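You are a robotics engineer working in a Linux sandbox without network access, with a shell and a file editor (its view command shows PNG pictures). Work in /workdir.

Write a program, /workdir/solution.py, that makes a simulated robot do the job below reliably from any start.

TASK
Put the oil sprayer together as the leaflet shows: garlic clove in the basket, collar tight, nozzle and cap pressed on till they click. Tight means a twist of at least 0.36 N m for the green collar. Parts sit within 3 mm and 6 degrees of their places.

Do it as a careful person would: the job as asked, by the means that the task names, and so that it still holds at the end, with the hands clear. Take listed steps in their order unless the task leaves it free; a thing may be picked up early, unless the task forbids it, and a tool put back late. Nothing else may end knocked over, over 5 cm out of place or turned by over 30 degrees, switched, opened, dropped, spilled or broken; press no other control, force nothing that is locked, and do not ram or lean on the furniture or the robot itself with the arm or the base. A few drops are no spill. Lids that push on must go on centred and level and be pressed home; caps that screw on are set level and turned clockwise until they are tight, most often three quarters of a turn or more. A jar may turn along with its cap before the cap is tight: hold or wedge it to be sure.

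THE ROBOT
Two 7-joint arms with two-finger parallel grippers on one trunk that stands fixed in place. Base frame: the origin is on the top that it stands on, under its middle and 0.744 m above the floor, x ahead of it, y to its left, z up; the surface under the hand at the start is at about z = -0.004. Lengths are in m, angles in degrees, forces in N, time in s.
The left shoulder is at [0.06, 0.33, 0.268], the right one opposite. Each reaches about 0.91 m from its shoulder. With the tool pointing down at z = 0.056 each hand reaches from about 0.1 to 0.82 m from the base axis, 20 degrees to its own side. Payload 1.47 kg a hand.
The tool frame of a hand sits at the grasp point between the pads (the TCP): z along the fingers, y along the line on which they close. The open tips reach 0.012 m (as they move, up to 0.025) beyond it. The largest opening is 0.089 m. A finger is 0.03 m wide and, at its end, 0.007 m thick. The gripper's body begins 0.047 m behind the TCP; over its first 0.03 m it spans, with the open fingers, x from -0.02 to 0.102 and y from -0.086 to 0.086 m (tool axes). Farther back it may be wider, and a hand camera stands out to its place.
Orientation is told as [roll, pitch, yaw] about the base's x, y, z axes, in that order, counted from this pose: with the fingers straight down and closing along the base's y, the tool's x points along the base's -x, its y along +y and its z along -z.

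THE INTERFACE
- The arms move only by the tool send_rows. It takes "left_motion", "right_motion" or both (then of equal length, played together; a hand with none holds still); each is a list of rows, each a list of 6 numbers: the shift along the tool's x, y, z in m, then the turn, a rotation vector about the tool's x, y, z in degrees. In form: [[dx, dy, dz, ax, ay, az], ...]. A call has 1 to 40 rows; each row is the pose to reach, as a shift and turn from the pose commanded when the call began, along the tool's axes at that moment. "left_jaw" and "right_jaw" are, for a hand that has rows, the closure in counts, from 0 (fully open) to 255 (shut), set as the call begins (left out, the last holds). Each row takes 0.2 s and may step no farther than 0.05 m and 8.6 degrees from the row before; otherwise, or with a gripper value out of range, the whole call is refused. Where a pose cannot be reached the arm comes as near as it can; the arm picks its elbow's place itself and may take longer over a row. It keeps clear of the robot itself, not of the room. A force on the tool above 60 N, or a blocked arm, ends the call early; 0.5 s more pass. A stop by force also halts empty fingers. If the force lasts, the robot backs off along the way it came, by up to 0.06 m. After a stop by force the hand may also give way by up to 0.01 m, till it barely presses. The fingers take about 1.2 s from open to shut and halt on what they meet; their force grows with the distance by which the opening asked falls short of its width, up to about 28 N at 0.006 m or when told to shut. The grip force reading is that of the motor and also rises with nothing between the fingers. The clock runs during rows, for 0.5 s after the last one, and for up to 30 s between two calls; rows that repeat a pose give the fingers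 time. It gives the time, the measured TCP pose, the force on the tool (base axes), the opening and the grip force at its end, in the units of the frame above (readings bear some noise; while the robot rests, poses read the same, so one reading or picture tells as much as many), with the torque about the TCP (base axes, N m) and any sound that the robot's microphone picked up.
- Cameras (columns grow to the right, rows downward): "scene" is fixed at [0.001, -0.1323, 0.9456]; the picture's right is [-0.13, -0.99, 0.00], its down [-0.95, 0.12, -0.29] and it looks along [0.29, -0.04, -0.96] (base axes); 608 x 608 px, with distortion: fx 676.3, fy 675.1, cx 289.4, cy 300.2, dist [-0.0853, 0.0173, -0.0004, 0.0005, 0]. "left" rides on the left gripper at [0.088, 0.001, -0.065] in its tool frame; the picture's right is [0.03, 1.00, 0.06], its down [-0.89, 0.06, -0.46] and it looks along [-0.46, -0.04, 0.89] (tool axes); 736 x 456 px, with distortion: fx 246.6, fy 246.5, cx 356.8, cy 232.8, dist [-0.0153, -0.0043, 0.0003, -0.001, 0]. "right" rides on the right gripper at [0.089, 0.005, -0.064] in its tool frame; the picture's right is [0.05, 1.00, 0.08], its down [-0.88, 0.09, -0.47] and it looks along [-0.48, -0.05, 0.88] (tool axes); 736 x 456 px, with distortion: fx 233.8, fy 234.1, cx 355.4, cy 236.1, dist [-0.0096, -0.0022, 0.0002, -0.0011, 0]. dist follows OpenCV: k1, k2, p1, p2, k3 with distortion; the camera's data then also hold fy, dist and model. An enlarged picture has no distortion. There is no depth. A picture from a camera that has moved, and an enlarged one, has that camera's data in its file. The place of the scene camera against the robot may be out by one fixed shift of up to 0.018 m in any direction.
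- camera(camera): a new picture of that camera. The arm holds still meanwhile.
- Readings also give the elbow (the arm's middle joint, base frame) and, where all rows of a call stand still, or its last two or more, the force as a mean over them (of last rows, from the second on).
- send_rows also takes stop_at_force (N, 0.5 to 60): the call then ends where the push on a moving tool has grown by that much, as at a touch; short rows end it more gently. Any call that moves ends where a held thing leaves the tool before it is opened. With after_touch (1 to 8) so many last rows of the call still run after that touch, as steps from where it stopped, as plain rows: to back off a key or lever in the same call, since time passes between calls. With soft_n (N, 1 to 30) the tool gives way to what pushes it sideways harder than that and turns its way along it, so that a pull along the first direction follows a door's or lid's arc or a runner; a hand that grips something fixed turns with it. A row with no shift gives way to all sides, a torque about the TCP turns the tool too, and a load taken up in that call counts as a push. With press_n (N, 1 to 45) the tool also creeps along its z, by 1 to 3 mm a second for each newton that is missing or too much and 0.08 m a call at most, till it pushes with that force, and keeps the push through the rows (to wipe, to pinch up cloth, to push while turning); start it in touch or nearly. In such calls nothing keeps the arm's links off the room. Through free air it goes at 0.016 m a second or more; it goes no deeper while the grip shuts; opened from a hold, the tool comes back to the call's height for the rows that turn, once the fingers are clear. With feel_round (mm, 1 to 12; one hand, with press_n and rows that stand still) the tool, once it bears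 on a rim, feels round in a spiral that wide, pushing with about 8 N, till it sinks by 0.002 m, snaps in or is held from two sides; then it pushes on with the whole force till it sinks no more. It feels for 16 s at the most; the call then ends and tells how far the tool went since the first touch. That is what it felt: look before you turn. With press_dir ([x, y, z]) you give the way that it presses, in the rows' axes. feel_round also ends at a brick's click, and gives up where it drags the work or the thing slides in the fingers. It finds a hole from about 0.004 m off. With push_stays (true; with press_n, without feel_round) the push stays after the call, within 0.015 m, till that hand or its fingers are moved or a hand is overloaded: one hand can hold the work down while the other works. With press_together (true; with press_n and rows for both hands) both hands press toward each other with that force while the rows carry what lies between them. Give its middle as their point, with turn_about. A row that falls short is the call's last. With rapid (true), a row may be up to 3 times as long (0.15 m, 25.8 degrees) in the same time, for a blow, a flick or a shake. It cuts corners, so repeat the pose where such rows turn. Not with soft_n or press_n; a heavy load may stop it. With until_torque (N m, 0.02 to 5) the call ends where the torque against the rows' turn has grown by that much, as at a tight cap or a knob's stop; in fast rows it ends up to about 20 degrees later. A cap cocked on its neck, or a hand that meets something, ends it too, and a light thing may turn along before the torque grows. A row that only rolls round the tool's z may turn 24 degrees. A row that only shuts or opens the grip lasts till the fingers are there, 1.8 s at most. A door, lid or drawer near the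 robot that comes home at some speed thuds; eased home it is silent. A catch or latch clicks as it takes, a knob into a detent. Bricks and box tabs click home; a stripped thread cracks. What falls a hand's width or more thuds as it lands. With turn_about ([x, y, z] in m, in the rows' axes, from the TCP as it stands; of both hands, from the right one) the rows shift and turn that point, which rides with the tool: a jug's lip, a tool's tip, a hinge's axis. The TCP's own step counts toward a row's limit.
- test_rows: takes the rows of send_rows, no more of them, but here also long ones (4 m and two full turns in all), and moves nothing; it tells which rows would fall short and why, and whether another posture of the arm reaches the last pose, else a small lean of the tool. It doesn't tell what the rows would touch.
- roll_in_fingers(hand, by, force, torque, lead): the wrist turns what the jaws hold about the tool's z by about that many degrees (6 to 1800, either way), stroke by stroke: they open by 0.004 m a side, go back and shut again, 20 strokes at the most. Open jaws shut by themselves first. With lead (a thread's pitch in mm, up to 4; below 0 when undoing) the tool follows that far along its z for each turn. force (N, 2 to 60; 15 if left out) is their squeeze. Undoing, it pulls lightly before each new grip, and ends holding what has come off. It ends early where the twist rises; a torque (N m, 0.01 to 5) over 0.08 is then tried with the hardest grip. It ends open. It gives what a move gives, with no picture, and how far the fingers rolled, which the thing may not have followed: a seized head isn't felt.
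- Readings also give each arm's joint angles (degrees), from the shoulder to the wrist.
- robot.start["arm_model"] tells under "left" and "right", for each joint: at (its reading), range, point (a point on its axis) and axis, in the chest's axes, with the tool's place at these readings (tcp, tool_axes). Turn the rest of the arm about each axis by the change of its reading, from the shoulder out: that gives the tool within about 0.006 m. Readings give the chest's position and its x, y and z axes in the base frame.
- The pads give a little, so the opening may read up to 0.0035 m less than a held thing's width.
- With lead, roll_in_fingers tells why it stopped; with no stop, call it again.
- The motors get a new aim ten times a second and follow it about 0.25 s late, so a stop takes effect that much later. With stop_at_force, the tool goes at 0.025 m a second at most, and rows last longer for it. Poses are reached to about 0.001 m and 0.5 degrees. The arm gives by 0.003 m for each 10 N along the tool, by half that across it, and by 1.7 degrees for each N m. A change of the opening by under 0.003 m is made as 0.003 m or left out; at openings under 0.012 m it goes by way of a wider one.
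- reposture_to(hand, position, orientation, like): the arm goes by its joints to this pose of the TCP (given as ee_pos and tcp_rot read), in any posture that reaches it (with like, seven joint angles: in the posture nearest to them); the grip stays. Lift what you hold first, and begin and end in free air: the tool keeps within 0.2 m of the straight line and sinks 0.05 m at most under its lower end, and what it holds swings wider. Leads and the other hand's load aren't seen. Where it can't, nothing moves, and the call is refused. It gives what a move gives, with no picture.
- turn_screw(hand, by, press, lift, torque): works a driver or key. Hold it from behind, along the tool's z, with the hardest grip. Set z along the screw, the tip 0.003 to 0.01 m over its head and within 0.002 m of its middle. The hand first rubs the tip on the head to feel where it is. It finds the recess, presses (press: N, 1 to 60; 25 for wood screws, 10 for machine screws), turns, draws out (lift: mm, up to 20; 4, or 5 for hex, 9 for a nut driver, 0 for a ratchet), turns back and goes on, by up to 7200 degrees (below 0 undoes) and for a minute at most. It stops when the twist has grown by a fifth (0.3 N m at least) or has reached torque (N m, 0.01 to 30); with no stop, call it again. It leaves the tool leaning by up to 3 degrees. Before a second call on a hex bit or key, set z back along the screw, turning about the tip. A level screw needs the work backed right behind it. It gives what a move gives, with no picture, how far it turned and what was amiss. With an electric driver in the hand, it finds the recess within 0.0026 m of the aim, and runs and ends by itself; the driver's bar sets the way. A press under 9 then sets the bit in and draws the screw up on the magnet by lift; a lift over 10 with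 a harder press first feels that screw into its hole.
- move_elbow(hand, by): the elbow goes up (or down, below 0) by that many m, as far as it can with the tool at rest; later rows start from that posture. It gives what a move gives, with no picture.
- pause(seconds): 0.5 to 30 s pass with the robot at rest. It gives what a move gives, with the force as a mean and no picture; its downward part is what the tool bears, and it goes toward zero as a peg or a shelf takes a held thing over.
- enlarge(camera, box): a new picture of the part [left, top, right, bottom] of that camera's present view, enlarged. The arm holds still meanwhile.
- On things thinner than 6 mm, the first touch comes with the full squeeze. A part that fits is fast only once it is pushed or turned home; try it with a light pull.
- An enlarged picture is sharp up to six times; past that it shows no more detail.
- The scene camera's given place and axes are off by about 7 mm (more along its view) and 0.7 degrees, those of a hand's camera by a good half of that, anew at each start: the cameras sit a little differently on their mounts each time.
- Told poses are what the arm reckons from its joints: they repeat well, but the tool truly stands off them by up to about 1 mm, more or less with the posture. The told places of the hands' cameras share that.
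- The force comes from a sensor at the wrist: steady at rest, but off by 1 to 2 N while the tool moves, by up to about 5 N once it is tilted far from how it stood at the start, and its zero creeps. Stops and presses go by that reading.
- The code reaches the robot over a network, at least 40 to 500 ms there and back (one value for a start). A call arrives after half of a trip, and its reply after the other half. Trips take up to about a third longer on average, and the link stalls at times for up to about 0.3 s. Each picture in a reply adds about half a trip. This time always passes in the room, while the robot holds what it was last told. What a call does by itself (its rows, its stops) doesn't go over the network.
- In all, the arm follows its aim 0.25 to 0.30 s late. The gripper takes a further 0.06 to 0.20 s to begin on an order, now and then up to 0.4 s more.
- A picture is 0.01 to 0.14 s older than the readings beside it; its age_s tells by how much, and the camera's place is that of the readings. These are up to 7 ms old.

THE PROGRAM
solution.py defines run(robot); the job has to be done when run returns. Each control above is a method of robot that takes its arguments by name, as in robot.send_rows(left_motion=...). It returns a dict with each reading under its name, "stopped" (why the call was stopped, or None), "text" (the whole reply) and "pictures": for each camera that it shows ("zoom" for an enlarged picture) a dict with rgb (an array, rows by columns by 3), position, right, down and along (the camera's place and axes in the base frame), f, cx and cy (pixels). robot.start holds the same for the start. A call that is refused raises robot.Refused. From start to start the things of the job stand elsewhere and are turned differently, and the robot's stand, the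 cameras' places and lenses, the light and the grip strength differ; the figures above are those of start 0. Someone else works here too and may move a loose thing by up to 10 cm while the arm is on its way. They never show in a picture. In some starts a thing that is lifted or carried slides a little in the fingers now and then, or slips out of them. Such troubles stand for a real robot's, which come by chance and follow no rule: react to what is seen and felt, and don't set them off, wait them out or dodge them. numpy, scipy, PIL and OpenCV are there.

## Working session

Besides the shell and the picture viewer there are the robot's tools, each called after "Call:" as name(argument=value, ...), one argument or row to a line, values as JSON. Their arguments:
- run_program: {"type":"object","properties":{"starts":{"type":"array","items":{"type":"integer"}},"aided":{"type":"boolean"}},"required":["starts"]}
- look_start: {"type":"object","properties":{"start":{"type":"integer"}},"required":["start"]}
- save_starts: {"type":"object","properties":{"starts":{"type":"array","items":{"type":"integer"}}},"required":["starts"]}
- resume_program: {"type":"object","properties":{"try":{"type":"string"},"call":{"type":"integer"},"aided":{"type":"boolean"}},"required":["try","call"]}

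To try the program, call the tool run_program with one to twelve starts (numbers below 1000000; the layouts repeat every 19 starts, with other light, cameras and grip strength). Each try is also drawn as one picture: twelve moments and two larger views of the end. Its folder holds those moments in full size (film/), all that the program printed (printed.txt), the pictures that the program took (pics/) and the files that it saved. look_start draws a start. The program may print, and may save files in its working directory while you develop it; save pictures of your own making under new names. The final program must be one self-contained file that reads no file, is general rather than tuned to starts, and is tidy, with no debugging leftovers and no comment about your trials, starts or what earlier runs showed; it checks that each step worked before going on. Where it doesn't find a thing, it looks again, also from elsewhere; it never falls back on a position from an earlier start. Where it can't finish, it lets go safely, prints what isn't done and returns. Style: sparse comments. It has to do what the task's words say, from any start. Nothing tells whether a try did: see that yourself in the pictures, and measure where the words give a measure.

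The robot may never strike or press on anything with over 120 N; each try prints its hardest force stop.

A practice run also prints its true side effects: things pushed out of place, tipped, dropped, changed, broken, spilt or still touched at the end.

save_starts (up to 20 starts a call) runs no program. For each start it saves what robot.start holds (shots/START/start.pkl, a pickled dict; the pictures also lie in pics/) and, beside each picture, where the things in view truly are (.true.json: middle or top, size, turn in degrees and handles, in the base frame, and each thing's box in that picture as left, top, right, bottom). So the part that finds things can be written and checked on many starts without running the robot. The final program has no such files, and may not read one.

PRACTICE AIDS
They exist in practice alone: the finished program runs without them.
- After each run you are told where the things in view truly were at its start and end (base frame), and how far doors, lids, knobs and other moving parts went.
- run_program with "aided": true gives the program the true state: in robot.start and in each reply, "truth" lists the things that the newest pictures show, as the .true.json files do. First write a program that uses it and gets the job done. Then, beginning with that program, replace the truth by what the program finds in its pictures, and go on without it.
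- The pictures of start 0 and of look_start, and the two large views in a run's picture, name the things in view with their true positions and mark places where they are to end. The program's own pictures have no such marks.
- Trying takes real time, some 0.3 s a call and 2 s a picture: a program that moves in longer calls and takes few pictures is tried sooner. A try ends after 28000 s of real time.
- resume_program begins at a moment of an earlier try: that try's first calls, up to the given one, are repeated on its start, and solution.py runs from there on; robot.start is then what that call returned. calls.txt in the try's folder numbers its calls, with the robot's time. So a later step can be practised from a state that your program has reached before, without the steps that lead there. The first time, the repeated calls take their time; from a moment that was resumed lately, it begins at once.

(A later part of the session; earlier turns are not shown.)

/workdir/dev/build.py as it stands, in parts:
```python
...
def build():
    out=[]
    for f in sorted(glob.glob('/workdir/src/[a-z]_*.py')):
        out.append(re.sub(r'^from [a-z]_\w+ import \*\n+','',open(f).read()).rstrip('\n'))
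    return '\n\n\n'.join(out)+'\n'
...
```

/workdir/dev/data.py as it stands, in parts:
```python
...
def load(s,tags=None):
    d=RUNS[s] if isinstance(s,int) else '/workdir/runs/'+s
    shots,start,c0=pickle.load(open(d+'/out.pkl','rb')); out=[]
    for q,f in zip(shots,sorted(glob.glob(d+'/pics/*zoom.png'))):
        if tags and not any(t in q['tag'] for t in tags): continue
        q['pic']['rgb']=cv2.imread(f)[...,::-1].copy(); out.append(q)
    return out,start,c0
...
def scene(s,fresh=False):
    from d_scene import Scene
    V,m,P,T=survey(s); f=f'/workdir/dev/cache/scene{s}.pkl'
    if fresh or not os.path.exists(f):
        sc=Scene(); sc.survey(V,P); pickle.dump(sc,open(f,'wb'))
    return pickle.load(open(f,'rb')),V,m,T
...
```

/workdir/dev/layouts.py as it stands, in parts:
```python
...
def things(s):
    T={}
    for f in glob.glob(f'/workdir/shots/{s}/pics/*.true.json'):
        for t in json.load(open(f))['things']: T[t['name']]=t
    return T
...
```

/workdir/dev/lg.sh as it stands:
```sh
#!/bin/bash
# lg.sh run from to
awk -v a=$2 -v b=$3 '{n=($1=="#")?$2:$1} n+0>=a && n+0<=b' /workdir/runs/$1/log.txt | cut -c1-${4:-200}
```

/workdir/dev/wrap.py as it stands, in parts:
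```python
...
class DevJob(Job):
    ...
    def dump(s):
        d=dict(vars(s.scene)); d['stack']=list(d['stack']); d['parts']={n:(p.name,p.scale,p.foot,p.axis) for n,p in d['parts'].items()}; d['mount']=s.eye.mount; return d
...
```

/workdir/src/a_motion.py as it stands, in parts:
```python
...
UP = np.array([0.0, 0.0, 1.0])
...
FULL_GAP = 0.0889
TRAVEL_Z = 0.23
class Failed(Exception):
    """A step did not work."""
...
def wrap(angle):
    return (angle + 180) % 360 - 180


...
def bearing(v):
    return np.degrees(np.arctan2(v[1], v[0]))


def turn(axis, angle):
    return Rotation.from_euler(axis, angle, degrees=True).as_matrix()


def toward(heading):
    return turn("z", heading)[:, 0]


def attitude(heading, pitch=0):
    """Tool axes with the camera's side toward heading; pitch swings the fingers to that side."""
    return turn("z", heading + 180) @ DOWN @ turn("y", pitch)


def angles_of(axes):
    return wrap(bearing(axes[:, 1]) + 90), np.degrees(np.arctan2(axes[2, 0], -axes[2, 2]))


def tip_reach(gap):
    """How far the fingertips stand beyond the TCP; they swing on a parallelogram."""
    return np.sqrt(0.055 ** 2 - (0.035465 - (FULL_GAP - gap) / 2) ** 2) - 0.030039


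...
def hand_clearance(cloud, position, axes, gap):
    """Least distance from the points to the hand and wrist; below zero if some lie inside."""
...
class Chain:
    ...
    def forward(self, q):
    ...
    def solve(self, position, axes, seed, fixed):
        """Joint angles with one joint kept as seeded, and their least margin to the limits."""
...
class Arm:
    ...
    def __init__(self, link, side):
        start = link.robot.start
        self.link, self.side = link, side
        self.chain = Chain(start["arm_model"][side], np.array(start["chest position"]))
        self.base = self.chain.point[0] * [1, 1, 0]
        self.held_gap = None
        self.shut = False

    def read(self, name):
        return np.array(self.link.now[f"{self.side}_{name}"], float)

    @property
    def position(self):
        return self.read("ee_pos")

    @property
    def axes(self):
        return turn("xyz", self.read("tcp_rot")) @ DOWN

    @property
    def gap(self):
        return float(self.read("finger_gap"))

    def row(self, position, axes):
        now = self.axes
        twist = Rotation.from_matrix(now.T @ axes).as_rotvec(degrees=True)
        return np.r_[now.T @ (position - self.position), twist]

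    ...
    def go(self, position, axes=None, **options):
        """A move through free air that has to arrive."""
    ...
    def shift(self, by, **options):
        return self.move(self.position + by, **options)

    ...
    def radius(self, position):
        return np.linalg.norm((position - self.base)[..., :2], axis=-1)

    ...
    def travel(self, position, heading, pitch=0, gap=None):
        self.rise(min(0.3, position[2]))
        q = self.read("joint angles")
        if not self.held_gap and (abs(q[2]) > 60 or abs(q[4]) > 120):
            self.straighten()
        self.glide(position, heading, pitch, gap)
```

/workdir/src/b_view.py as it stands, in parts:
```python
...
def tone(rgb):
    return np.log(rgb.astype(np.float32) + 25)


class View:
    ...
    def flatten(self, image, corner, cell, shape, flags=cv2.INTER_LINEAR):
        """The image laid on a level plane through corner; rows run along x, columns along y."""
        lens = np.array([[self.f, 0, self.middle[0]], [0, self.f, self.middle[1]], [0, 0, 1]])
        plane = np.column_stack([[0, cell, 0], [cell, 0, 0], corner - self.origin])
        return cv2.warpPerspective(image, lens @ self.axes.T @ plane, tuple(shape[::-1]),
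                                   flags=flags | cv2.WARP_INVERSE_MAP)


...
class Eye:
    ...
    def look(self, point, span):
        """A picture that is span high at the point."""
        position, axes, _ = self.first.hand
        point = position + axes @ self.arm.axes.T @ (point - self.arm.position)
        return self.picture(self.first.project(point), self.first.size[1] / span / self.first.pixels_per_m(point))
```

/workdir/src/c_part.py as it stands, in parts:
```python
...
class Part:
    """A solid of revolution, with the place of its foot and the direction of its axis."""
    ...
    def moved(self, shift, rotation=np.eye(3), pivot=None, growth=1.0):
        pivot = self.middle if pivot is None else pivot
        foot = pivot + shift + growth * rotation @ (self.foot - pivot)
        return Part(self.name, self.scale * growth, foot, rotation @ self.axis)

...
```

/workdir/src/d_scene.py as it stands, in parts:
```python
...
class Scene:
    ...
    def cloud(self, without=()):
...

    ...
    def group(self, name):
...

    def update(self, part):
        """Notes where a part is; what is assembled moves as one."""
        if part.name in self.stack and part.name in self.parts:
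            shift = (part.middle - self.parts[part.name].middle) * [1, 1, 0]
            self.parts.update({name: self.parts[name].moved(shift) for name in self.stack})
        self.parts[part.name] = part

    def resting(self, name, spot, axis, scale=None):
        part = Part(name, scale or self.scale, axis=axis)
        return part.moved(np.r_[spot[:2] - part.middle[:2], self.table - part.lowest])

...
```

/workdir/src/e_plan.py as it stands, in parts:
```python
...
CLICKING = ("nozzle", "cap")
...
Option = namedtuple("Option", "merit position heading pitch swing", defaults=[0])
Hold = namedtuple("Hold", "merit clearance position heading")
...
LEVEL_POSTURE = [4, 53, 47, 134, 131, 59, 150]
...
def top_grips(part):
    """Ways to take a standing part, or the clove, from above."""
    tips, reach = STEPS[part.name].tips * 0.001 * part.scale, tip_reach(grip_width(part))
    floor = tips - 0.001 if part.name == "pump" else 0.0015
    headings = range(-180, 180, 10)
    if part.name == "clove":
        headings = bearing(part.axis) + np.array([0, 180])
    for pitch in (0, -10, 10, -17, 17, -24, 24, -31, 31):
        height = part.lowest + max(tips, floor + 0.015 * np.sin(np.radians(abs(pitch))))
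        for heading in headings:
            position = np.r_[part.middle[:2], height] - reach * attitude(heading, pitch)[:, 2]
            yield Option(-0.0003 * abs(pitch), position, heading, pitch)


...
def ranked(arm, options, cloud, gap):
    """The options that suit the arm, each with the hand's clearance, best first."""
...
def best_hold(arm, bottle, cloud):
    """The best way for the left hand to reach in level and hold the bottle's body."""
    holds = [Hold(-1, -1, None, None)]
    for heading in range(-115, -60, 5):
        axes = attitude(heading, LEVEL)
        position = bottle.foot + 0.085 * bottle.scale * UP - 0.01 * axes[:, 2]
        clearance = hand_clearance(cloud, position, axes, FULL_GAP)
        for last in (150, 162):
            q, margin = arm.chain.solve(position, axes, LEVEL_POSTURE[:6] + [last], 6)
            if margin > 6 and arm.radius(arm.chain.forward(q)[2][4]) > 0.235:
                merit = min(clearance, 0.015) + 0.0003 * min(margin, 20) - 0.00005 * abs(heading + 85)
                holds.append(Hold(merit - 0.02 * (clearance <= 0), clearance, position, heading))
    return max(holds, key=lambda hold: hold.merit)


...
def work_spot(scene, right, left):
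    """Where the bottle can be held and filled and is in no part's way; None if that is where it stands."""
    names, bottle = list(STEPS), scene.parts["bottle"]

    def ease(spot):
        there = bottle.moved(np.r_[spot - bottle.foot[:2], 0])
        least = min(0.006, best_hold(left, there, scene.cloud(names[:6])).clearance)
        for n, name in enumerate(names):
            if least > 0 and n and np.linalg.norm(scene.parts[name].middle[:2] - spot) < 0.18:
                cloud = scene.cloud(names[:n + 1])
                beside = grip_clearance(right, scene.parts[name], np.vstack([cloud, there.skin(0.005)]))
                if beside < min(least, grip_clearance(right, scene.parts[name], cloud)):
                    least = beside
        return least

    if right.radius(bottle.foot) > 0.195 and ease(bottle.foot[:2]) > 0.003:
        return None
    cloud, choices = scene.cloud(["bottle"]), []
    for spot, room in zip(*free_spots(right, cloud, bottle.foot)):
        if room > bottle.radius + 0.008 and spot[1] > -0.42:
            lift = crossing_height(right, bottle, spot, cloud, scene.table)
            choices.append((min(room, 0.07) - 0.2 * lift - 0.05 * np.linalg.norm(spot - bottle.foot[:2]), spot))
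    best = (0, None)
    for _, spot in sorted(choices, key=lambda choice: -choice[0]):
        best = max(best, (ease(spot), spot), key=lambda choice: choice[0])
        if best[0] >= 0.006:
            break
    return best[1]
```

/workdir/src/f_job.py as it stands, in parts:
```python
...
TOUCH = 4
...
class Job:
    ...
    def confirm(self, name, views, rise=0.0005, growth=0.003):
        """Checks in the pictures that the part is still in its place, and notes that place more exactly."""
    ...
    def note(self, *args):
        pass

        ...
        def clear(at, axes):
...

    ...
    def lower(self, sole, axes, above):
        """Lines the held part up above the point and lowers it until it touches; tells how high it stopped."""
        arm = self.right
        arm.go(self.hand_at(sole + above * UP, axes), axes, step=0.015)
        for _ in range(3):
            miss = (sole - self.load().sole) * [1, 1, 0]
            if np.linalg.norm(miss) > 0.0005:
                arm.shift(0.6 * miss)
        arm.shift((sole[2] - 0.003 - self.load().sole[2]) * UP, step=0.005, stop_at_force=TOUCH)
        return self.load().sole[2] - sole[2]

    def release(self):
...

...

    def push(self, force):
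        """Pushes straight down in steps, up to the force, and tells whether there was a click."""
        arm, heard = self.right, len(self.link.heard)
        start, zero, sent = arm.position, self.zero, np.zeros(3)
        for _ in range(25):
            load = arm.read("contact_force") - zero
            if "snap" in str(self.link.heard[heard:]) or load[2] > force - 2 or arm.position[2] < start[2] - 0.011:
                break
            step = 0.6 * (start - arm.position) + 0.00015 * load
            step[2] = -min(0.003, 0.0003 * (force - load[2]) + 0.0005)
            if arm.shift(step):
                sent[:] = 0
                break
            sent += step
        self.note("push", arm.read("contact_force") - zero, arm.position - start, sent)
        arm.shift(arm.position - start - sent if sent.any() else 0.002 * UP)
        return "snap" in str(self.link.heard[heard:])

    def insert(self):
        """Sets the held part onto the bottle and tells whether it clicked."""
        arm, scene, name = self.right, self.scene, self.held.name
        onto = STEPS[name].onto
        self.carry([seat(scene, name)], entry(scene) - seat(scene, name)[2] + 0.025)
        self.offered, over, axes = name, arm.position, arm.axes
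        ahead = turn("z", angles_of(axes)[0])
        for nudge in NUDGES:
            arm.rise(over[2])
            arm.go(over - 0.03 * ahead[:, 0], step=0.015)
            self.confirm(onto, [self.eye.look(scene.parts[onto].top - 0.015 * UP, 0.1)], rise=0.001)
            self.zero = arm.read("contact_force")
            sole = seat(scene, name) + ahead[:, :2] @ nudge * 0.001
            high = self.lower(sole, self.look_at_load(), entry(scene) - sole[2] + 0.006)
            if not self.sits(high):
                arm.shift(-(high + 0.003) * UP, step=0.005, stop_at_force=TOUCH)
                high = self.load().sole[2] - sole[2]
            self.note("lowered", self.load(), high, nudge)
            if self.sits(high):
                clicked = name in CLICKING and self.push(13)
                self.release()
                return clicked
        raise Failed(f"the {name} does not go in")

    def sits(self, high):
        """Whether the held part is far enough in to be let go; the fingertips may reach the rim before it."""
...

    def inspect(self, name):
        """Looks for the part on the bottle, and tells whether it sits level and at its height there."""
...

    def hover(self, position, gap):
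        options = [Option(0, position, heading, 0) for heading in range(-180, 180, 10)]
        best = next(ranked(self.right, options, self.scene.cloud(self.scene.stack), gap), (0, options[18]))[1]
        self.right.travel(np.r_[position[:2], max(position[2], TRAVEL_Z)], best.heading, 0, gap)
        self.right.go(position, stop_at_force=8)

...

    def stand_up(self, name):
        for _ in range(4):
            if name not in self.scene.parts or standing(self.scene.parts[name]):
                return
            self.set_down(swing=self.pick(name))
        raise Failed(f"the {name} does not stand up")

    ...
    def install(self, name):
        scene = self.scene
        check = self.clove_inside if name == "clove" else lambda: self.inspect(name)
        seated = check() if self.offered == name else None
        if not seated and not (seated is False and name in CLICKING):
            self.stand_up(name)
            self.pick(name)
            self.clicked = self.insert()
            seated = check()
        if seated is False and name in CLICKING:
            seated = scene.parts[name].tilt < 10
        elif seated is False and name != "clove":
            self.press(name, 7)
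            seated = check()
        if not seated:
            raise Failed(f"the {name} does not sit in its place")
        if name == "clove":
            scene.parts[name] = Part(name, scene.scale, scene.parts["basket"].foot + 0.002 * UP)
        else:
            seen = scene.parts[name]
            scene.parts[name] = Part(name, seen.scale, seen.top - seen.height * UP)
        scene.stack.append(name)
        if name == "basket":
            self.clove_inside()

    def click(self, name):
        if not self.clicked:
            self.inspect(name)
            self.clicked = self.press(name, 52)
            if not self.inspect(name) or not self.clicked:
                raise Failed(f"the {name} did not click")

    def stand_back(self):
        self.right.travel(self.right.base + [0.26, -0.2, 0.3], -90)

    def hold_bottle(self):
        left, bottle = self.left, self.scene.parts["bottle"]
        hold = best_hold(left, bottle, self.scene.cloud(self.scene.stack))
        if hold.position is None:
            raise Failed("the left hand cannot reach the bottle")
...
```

Call:
resume_program(
  try="018_start11",
  call=197,
  aided=true,
)

```text
start 11: the program ran to its end; ended at 380 s after 13 calls; force stops 0; side effects: spray nozzle is still touched; picture: runs/023_start11/film.png
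truly, at the start (base frame, m): garlic oil bottle middle [0.267, -0.328, 0.053], turned 148.0 degrees; infuser basket middle [0.264, -0.175, 0.048], turned -137.0 degrees; peeled garlic clove middle [0.422, -0.298, 0.003], turned 91.0 degrees; blue seal middle [0.403, -0.388, 0.001], turned -140.0 degrees; white pump middle [0.373, -0.311, 0.03], turned 25.0 degrees; green collar middle [0.397, -0.527, 0.012], turned 87.0 degrees; green nozzle middle [0.301, -0.067, 0.004], turned -169.0 degrees; steel cap middle [0.286, -0.415, 0.015], turned -102.0 degrees; threaded spindle middle [0.392, -0.045, 0.049], turned 82.0 degrees; pasta press leaflet middle [0.581, 0.147, 0.135], turned -90.0 degrees; spindle holder middle [0.392, -0.045, 0.01], turned -98.0 degrees; red hand grip middle [0.39, 0.058, 0.003], turned -75.0 degrees; black thumb nut middle [0.332, 0.006, 0.004], turned 134.0 degrees; bronze press head middle [0.303, 0.065, 0.01], turned 102.0 degrees; bronze washer middle [0.27, -0.003, -0.001], turned -91.0 degrees; pump holder middle [0.353, -0.19, 0.007], turned -96.0 degrees
truly, at the end (base frame, m): garlic oil bottle middle [0.268, -0.327, 0.053], turned 147.0 degrees; infuser basket middle [0.268, -0.326, 0.061], turned -138.0 degrees; white pump middle [0.268, -0.327, 0.113], turned -7.0 degrees; green collar middle [0.268, -0.327, 0.115], turned -173.0 degrees; green nozzle middle [0.268, -0.328, 0.146], turned -169.0 degrees; steel cap middle [0.286, -0.415, 0.015], turned -102.0 degrees; pump holder middle [0.353, -0.19, 0.007], turned -96.0 degrees; threaded spindle middle [0.392, -0.045, 0.049], turned 82.0 degrees; bronze press head middle [0.303, 0.065, 0.01], turned 102.0 degrees; black thumb nut middle [0.332, 0.006, 0.004], turned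 134.0 degrees; red hand grip middle [0.39, 0.058, 0.003], turned -75.0 degrees; pasta press stand middle [0.35, 0.201, 0.039], turned -76.0 degrees; bronze washer middle [0.27, -0.003, -0.001], turned -91.0 degrees; oil sprayer leaflet middle [0.583, -0.303, 0.135], turned -90.0 degrees; spindle holder middle [0.392, -0.045, 0.01], turned -98.0 degrees; pasta press leaflet middle [0.581, 0.147, 0.135], turned -90.0 degrees
```

```bash
cd /workdir && d=$(ls -d runs/* | tail -1); cat $d/notes.txt; echo B > /tmp/mode
```

```text
up [-0.2 -0.1 0.0] [-0.7  0.   0.3] [0.268, -0.327, 0.155] [0.147, 0.163] 0 -169.0 [0.268, -0.327, 0.113] []
open [-0.3 -0.1 0.0] [ 0.1  0.2 -0.2] [0.268, -0.327, 0.156] [0.147, 0.164] 2 -169.0 [0.268, -0.327, 0.113] []
rise [-0.5 -0.3 35.2] [ 0.3  0.2 -0.2] [0.268, -0.327, 0.156] [0.147, 0.164] 2 -169.0 [0.268, -0.327, 0.113] []
touch [0.4 0.1 11.3] [-0.3  0.2  1.4] [0.268, -0.327, 0.155] [0.146, 0.164] 3 -169.0 [0.268, -0.327, 0.113] []
-3.0 0 [-0.3 0.3 10.6] [-0.5 -0.1  4.6] [0.268, -0.327, 0.154] [0.146, 0.163] 1 -169.0 [0.268, -0.327, 0.113] []
-3.0 0 [0.2 0.0 9.5] [-1.8 -0.1  9.2] [0.268, -0.327, 0.154] [0.145, 0.162] 2 -169.0 [0.268, -0.327, 0.113] []
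-3.0 0 [0.5 -0.4 9.1] [-2.  -0.4 13.2] [0.268, -0.328, 0.153] [0.144, 0.162] 4 -169.0 [0.268, -0.327, 0.113] []
-3.0 0 [1.1 -0.2 8.7] [-2.7 -0.6 18.3] [0.269, -0.328, 0.153] [0.144, 0.162] 5 -169.0 [0.268, -0.327, 0.113] []
-3.0 0 [0.1 0.2 7.4] [-2.5 -0.9 21.5] [0.268, -0.327, 0.151] [0.143, 0.16] 2 -169.0 [0.268, -0.327, 0.113] []
-3.0 0 [0.8 -0.5 7.0] [-3.8  0.6 25.8] [0.269, -0.328, 0.151] [0.142, 0.16] 5 -169.0 [0.268, -0.327, 0.113] []
-3.0 0 [0.7 0.0 6.3] [-4.3 -1.2 31. ] [0.269, -0.327, 0.151] [0.142, 0.159] 3 -169.0 [0.268, -0.327, 0.113] []
-3.0 0 [-0.5 -0.3 1.9] [-2.3  1.2 27.8] [0.268, -0.328, 0.146] [0.138, 0.155] 1 -169.0 [0.268, -0.327, 0.113] ['snap']
```

Call:
resume_program(
  try="018_start11",
  call=197,
  aided=true,
)

```text
start 11: the program ran to its end; ended at 382 s after 13 calls; force stops 0; side effects: spray nozzle is still touched; picture: runs/024_start11/film.png
truly, at the start (base frame, m): garlic oil bottle middle [0.267, -0.328, 0.053], turned 148.0 degrees; infuser basket middle [0.264, -0.175, 0.048], turned -137.0 degrees; peeled garlic clove middle [0.422, -0.298, 0.003], turned 91.0 degrees; blue seal middle [0.403, -0.388, 0.001], turned -140.0 degrees; white pump middle [0.373, -0.311, 0.03], turned 25.0 degrees; green collar middle [0.397, -0.527, 0.012], turned 87.0 degrees; green nozzle middle [0.301, -0.067, 0.004], turned -169.0 degrees; steel cap middle [0.286, -0.415, 0.015], turned -102.0 degrees; threaded spindle middle [0.392, -0.045, 0.049], turned 82.0 degrees; pasta press leaflet middle [0.581, 0.147, 0.135], turned -90.0 degrees; spindle holder middle [0.392, -0.045, 0.01], turned -98.0 degrees; red hand grip middle [0.39, 0.058, 0.003], turned -75.0 degrees; black thumb nut middle [0.332, 0.006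, 0.004], turned 134.0 degrees; bronze press head middle [0.303, 0.065, 0.01], turned 102.0 degrees; bronze washer middle [0.27, -0.003, -0.001], turned -91.0 degrees; pump holder middle [0.353, -0.19, 0.007], turned -96.0 degrees
truly, at the end (base frame, m): garlic oil bottle middle [0.267, -0.327, 0.053], turned 147.0 degrees; infuser basket middle [0.267, -0.327, 0.061], turned -138.0 degrees; white pump middle [0.267, -0.328, 0.113], turned -7.0 degrees; green collar middle [0.267, -0.327, 0.116], turned -174.0 degrees; green nozzle middle [0.267, -0.327, 0.152], turned -160.0 degrees; steel cap middle [0.286, -0.415, 0.015], turned -102.0 degrees; pump holder middle [0.353, -0.19, 0.007], turned -96.0 degrees; threaded spindle middle [0.392, -0.045, 0.049], turned 82.0 degrees; bronze press head middle [0.303, 0.065, 0.01], turned 102.0 degrees; black thumb nut middle [0.332, 0.006, 0.004], turned 134.0 degrees; red hand grip middle [0.39, 0.058, 0.003], turned -75.0 degrees; pasta press stand middle [0.35, 0.201, 0.039], turned -76.0 degrees; bronze washer middle [0.27, -0.003, -0.001], turned -91.0 degrees; oil sprayer leaflet middle [0.583, -0.303, 0.135], turned -90.0 degrees; spindle holder middle [0.392, -0.045, 0.01], turned -98.0 degrees; pasta press leaflet middle [0.581, 0.147, 0.135], turned -90.0 degrees
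```

```bash
cd /workdir && d=$(ls -d runs/* | tail -1); cat $d/notes.txt
```

```text
-2.0 8 [0.2 0.0 -0.9] [-1.3  0.7  4.2] [0.268, -0.328, 0.154] [0.146, 0.163] 0 -169.0 [0.268, -0.328, 0.113] []
-2.0 8 [-0.2 0.0 -1.5] [-1.3  0.1  6.7] [0.268, -0.327, 0.154] [0.145, 0.162] 0 -169.0 [0.268, -0.327, 0.113] []
-2.0 8 [0.5 0.0 -1.9] [-2.2  0.6 10.2] [0.269, -0.328, 0.153] [0.145, 0.162] 0 -169.0 [0.268, -0.327, 0.113] []
-2.0 8 [0.4 0.1 -2.2] [-2.5  0.6 11.9] [0.268, -0.328, 0.153] [0.145, 0.161] 0 -169.0 [0.268, -0.327, 0.113] []
-2.0 8 [0.1 0.0 -2.6] [-2.7 -0.1 15.4] [0.268, -0.327, 0.153] [0.144, 0.161] 0 -169.0 [0.268, -0.327, 0.113] []
-2.0 8 [0.2 0.2 -3.7] [-3.1 -0.3 17.6] [0.268, -0.327, 0.151] [0.143, 0.16] 0 -168.0 [0.268, -0.327, 0.113] []
-2.0 8 [0.0 -0.1 -4.8] [-1.9  2.2 17.9] [0.268, -0.327, 0.151] [0.142, 0.159] 1 -166.0 [0.268, -0.327, 0.113] []
-2.0 8 [0.0 0.6 -6.5] [-1.3 -1.  19.2] [0.268, -0.327, 0.151] [0.142, 0.159] 2 -160.0 [0.268, -0.327, 0.113] []
2.5 0 [-0.3 0.3 -6.5] [ 1.9  1.6 13.6] [0.268, -0.327, 0.151] [0.142, 0.159] 2 -160.0 [0.268, -0.327, 0.113] []
2.5 0 [-0.8 0.5 -6.4] [2.3 0.5 8.5] [0.267, -0.327, 0.151] [0.142, 0.159] 2 -160.0 [0.267, -0.327, 0.113] []
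2.5 0 [-0.6 0.1 -6.3] [1.6 1.3 5.6] [0.268, -0.328, 0.151] [0.142, 0.159] 2 -160.0 [0.268, -0.328, 0.113] []
2.5 0 [-1.6 0.3 -5.5] [1.1 0.3 2. ] [0.267, -0.327, 0.152] [0.143, 0.16] 3 -160.0 [0.267, -0.328, 0.113] []
2.5 0 [-1.2 0.3 -4.7] [ 0.5  0.4 -1.5] [0.267, -0.327, 0.152] [0.144, 0.161] 3 -160.0 [0.267, -0.328, 0.113] []
```

```bash
cd /workdir
python - <<'EOF'
def sub(p,*pairs):
    s=open(p).read()
    for a,b in pairs:
        if isinstance(a,tuple): a=s[s.index(a[0]):s.index(a[1],s.index(a[0]))]
        assert s.count(a)==1,(s.count(a),a); s=s.replace(a,b)
    open(p,'w').write(s)
import inspect
open('/workdir/dev/ed.py','w').write('''def sub(p,*pairs):
    p='/workdir/'+p; s=open(p).read()
    for a,b in pairs:
        if isinstance(a,tuple): a=s[s.index(a[0]):s.index(a[1],s.index(a[0])) if a[1] else None]
        assert s.count(a)==1,(s.count(a),a); s=s.replace(a,b)
    open(p,'w').write(s)
''')
sub('src/e_plan.py',(("        clearance = hand_clearance(cloud, position, axes, FULL_GAP)","    return max(holds"),
'''        q, margin = arm.chain.solve(position, axes, LEVEL_POSTURE[:6] + [143], 6)
        elbow, wrist = arm.chain.forward(q)[2][3:5]
        if margin > 5 and q[4] > 0 and elbow[2] > 0.27 and arm.radius(wrist) > 0.25:
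            clearance = hand_clearance(cloud, position, axes, FULL_GAP)
            merit = min(clearance, 0.015) + 0.0003 * min(margin, 20) + 0.03 * min(elbow[2], 0.35)
            holds.append(Hold(merit - 0.02 * (clearance <= 0), clearance, position, heading))
'''),
("        if room > bottle.radius + 0.008 and spot[1] > -0.42:","        if room > bottle.radius + 0.008 and -0.42 < spot[1] < -0.11:"),
("headings = bearing(part.axis) + np.array([0, 180])","headings = wrap(bearing(part.axis) + np.array([0, 180]))"),
("Option(-0.0003 * abs(pitch), position","Option(-0.0004 * abs(pitch), position"))
sub('src/d_scene.py',(("        if part.name in self.stack and part.name in self.parts:","    def resting"),
'''        self.parts[part.name] = part
        for other in map(self.parts.get, self.group(part.name)):
            self.parts[other.name] = other.moved((part.middle - other.middle) * [1, 1, 0])

'''))
sub('src/f_job.py',(("    def push(self, force):","    def insert(self):"),
'''    def clicked(self):
        return "snap" in str(self.link.heard)

    def bear(self, start, rise):
        """Moves up or down under load, keeping over the start; the arm bends outward as it pushes."""
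        arm = self.right
        aside = 0.5 * (start - arm.position) + 0.00015 * arm.force + 0.22 * rise * toward(bearing(start - arm.base))
        return arm.shift(np.r_[aside[:2], rise])

    def push(self, force):
        """Pushes down till the click or up to the force, eases off, and tells how far the hand sank."""
        arm, start = self.right, self.right.position
        for _ in range(16):
            if self.clicked() or arm.force[2] > force - 2 or arm.position[2] < start[2] - 0.012:
                break
            if self.bear(start, -min(0.0045, 0.0006 * (force - arm.force[2]))):
                break
        sunk = start[2] - arm.position[2]
        self.note("push", arm.force, arm.position - start)
        for _ in range(10):
            if -2 < arm.force[2] < (0.8 if self.held else 5):
                break
            self.bear(start, 0.00055 * arm.force[2])
        return sunk

'''),
('''"""Sets the held part onto the bottle and tells whether it clicked."""
''','''"""Sets the held part onto the bottle."""
'''),
('''        ahead = turn("z", angles_of(axes)[0])
''','''        ahead = turn("z", angles_of(axes)[0])
        self.link.heard.clear()
'''),
('''            self.zero = arm.read("contact_force")
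            sole''','''            sole'''),
('''            if self.sits(high):
                clicked = name in CLICKING and self.push(13)
                self.release()
                return clicked
''','''            if self.sits(high) and (name != "nozzle" or high < 0.007 or self.push(13) > 0.0008):
                return self.release()
'''),
('''        arm.shift((sole[2] - 0.003''','''        arm.tare()
        arm.shift((sole[2] - 0.003'''),
(("    def hover(self","    def stand_up("),
'''    def hover(self, point, gap, offset=np.zeros(3)):
        """Brings the TCP, or what lies at the offset from it, to a point above the bottle."""
        arm, now = self.right, angles_of(self.right.axes)[0]
        options = [Option(-0.00003 * abs(by), point - attitude(now + by) @ offset, now + by, 0)
                   for by in range(-180, 180, 10)]
        best = next(ranked(arm, options, self.scene.cloud(self.scene.stack), gap), (0, options[18]))[1]
        arm.travel(np.r_[best.position[:2], max(point[2], TRAVEL_Z)], best.heading, 0, gap)
        arm.go(best.position, stop_at_force=8)

    def press(self, name, force):
        """Presses on the part's top with the fingertips."""
        arm, part = self.right, self.scene.parts[name]
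        gap = {"pump": 0, "nozzle": 0, "cap": 0.016}.get(name, 0.026)
        self.hover(part.top + (tip_reach(gap) + 0.014) * UP, gap)
        arm.tare()
        arm.shift(-0.022 * UP, step=0.003, stop_at_force=TOUCH)
        self.push(force)
        arm.go(arm.position + 0.02 * UP)
        arm.go(arm.position + 0.02 * UP, step=0.005, gap=0.05)

    def clove_inside(self):
        """Looks down the basket: its smooth floor shows sharp edges only where the clove lies."""
        basket = self.scene.parts["basket"]
        self.hover(basket.top + 0.07 * UP, FULL_GAP / 2, self.eye.place * [1, 1, 0])
        view = self.eye.look(basket.top, 0.07)
        basket = self.confirm("basket", [view])
        floor = view.flatten(tone(view.rgb).mean(2), basket.foot + [-0.016, -0.016, 0.002], 0.0005, (65, 65))
        inside = np.hypot(*np.mgrid[-32:33, -32:33]) < 21
        sharpness = np.percentile(ndimage.gaussian_gradient_magnitude(floor, 1)[inside], 97)
        self.note("bore", float(sharpness), np.percentile(floor[inside], [3, 50, 97]))
        return sharpness > 0.08

'''),
('''            self.clicked = self.insert()
''','''            self.insert()
'''),
(('''        if name == "clove":
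            scene.parts[name] = Part''',"    def stand_back"),
'''        scene.stack.append(name)
        if name == "clove":
            scene.update(Part(name, scene.scale, scene.parts["basket"].foot + 0.002 * UP))
        else:
            seen = scene.parts[name]
            scene.update(Part(name, seen.scale, seen.top - seen.height * UP))
        if name == "basket":
            self.clove_inside()

    def click(self, name):
        if not self.clicked():
            if self.inspect(name) is None:
                raise Failed(f"the {name} is not on the bottle")
            self.press(name, 52)
        if not self.inspect(name) or not self.clicked():
            raise Failed(f"the {name} did not click")

'''))
sub('src/a_motion.py',('''        self.shut = False
''','''        self.shut = False
        self.zero = np.zeros(3)
'''),('''    def row(self''','''    @property
    def force(self):
        return self.read("contact_force") - self.zero

    def tare(self):
        self.zero = self.read("contact_force")

    def row(self'''))
EOF
cat > /tmp/fixcache.py <<'EOF'
import sys; sys.path.insert(0,'/workdir/dev')
from data import *
for f in glob.glob('/workdir/dev/cache/scene*.pkl'):
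    sc=pickle.load(open(f,'rb')); sc.tight=False; sc.parts={n:p.moved(0) for n,p in sc.parts.items()}; pickle.dump(sc,open(f,'wb'))
EOF
python /tmp/fixcache.py; (python /tmp/p1.py 0 > /tmp/o0 & python /tmp/p1.py 1 > /tmp/o1; wait; sort -n /tmp/o0 /tmp/o1)
```

```text
 1 [] dk-1.5 stay hold 19/-80 bas 19 clo 20 sea 13 pum 15 col 15 noz 25/p-10 cap 15 2s
 2 [] dk0.1 stay hold 17/-75 bas 21 clo 10/p-10 sea 16 pum 18 col 15 noz 25 cap 17/p-17 2s
 3 [] dk-0.3 stay hold 25/-85 bas 25 clo 9/p-10 sea 12/p-10 pum 25 col 15 noz 16 cap 25/p-10 2s
 4 [] dk0.1 stay hold 25/-90 bas 14 clo 13 sea 21 pum 16 col 3/p-31 noz 19 cap 25 2s
 5 [] dk-0.1 [ 0.26 -0.2 ] h0.01 hold 25/-70 bot 25/p-10 bas 25 clo 3/p17 sea 15/p-17 pum 15 col 23/p-10 noz 25 cap 25 2s
 6 [] dk-0.2 stay hold 25/-90 bas 25 clo 24 sea 25 pum 25/p-10 col 17 noz 19 cap 24/p-24 1s
 7 [] dk0.0 [ 0.24 -0.18] h0.07 hold 5/-70 bot 25 bas 25 clo 1/p31 sea 13/p10 pum 11/p31 col 25 noz 18/p-10 cap 25/p-10 6s
 8 [] dk-0.2 [ 0.18 -0.12] h0.06 hold 25/-90 bot 25 bas 25 clo -0/p-10 sea 16/p-24 pum 25 col 25/p-10 noz 19 cap 20 2s
 9 [] dk-0.9 [ 0.2  -0.14] h0.04 hold 25/-90 bot 25 bas 19 clo 25 sea 7/p-10 pum 25/p-10 col 25 noz 14 cap 25 6s
10 [] dk-1.0 stay hold 19/-75 bas 14 clo 1/p24 sea 15 pum 25 col 20 noz 25/p-10 cap 18/p-17 2s
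11 [] dk-0.2 stay hold 25/-80 bas 25 clo 0/p10 sea 21 pum 25 col 15 noz 24 cap 14 2s
12 [] dk-0.5 stay hold 11/-65 bas 25 clo 9 sea 11/p-31 pum 16 col 15 noz 25 cap 14/p-10 2s
13 [] dk0.0 [ 0.38 -0.4 ] h0.04 hold 5/-70 bot 25/p-10 bas 25 clo 16/p17 sea 17 pum 16/p-10 col 14/p-10 noz 25/p-10 cap 22 3s
14 [] dk-1.1 [ 0.2  -0.14] h0.02 hold 6/-90 bot 25 bas 24 clo 18/p17 sea 15/p24 pum 10 col 9/p-10 noz 15/p-17 cap 25/p-10 4s
15 [] dk-0.4 stay hold 25/-75 bas 25 clo 22 sea 7 pum 15 col 19 noz 20 cap 19 2s
16 [] dk0.2 stay hold 18/-80 bas 25 clo 10 sea 23 pum 17 col 25 noz 14 cap 24 2s
17 [] dk0.1 stay hold 17/-80 bas 25 clo 13 sea 15 pum 14 col 25 noz 25/p-10 cap 25 2s
18 [] dk-0.5 [ 0.36 -0.36] h0.02 hold 13/-65 bot 25 bas 25 clo 1 sea 11 pum 16 col 20 noz 14/p10 cap 21/p31 4s
19 [] dk-0.7 [ 0.28 -0.12] h0.02 hold 25/-80 bot 25 bas 17 clo 23 sea 25/p-10 pum 15 col 18 noz 9 cap 25/p-17 2s
```

```bash
cd /workdir && ls && wc -l src/*.py
```

```text
dev
pics
runs
shots
solution.py
src
start0
  304 src/a_motion.py
  165 src/b_view.py
  217 src/c_part.py
  171 src/d_scene.py
  162 src/e_plan.py
  463 src/f_job.py
 1482 total
```

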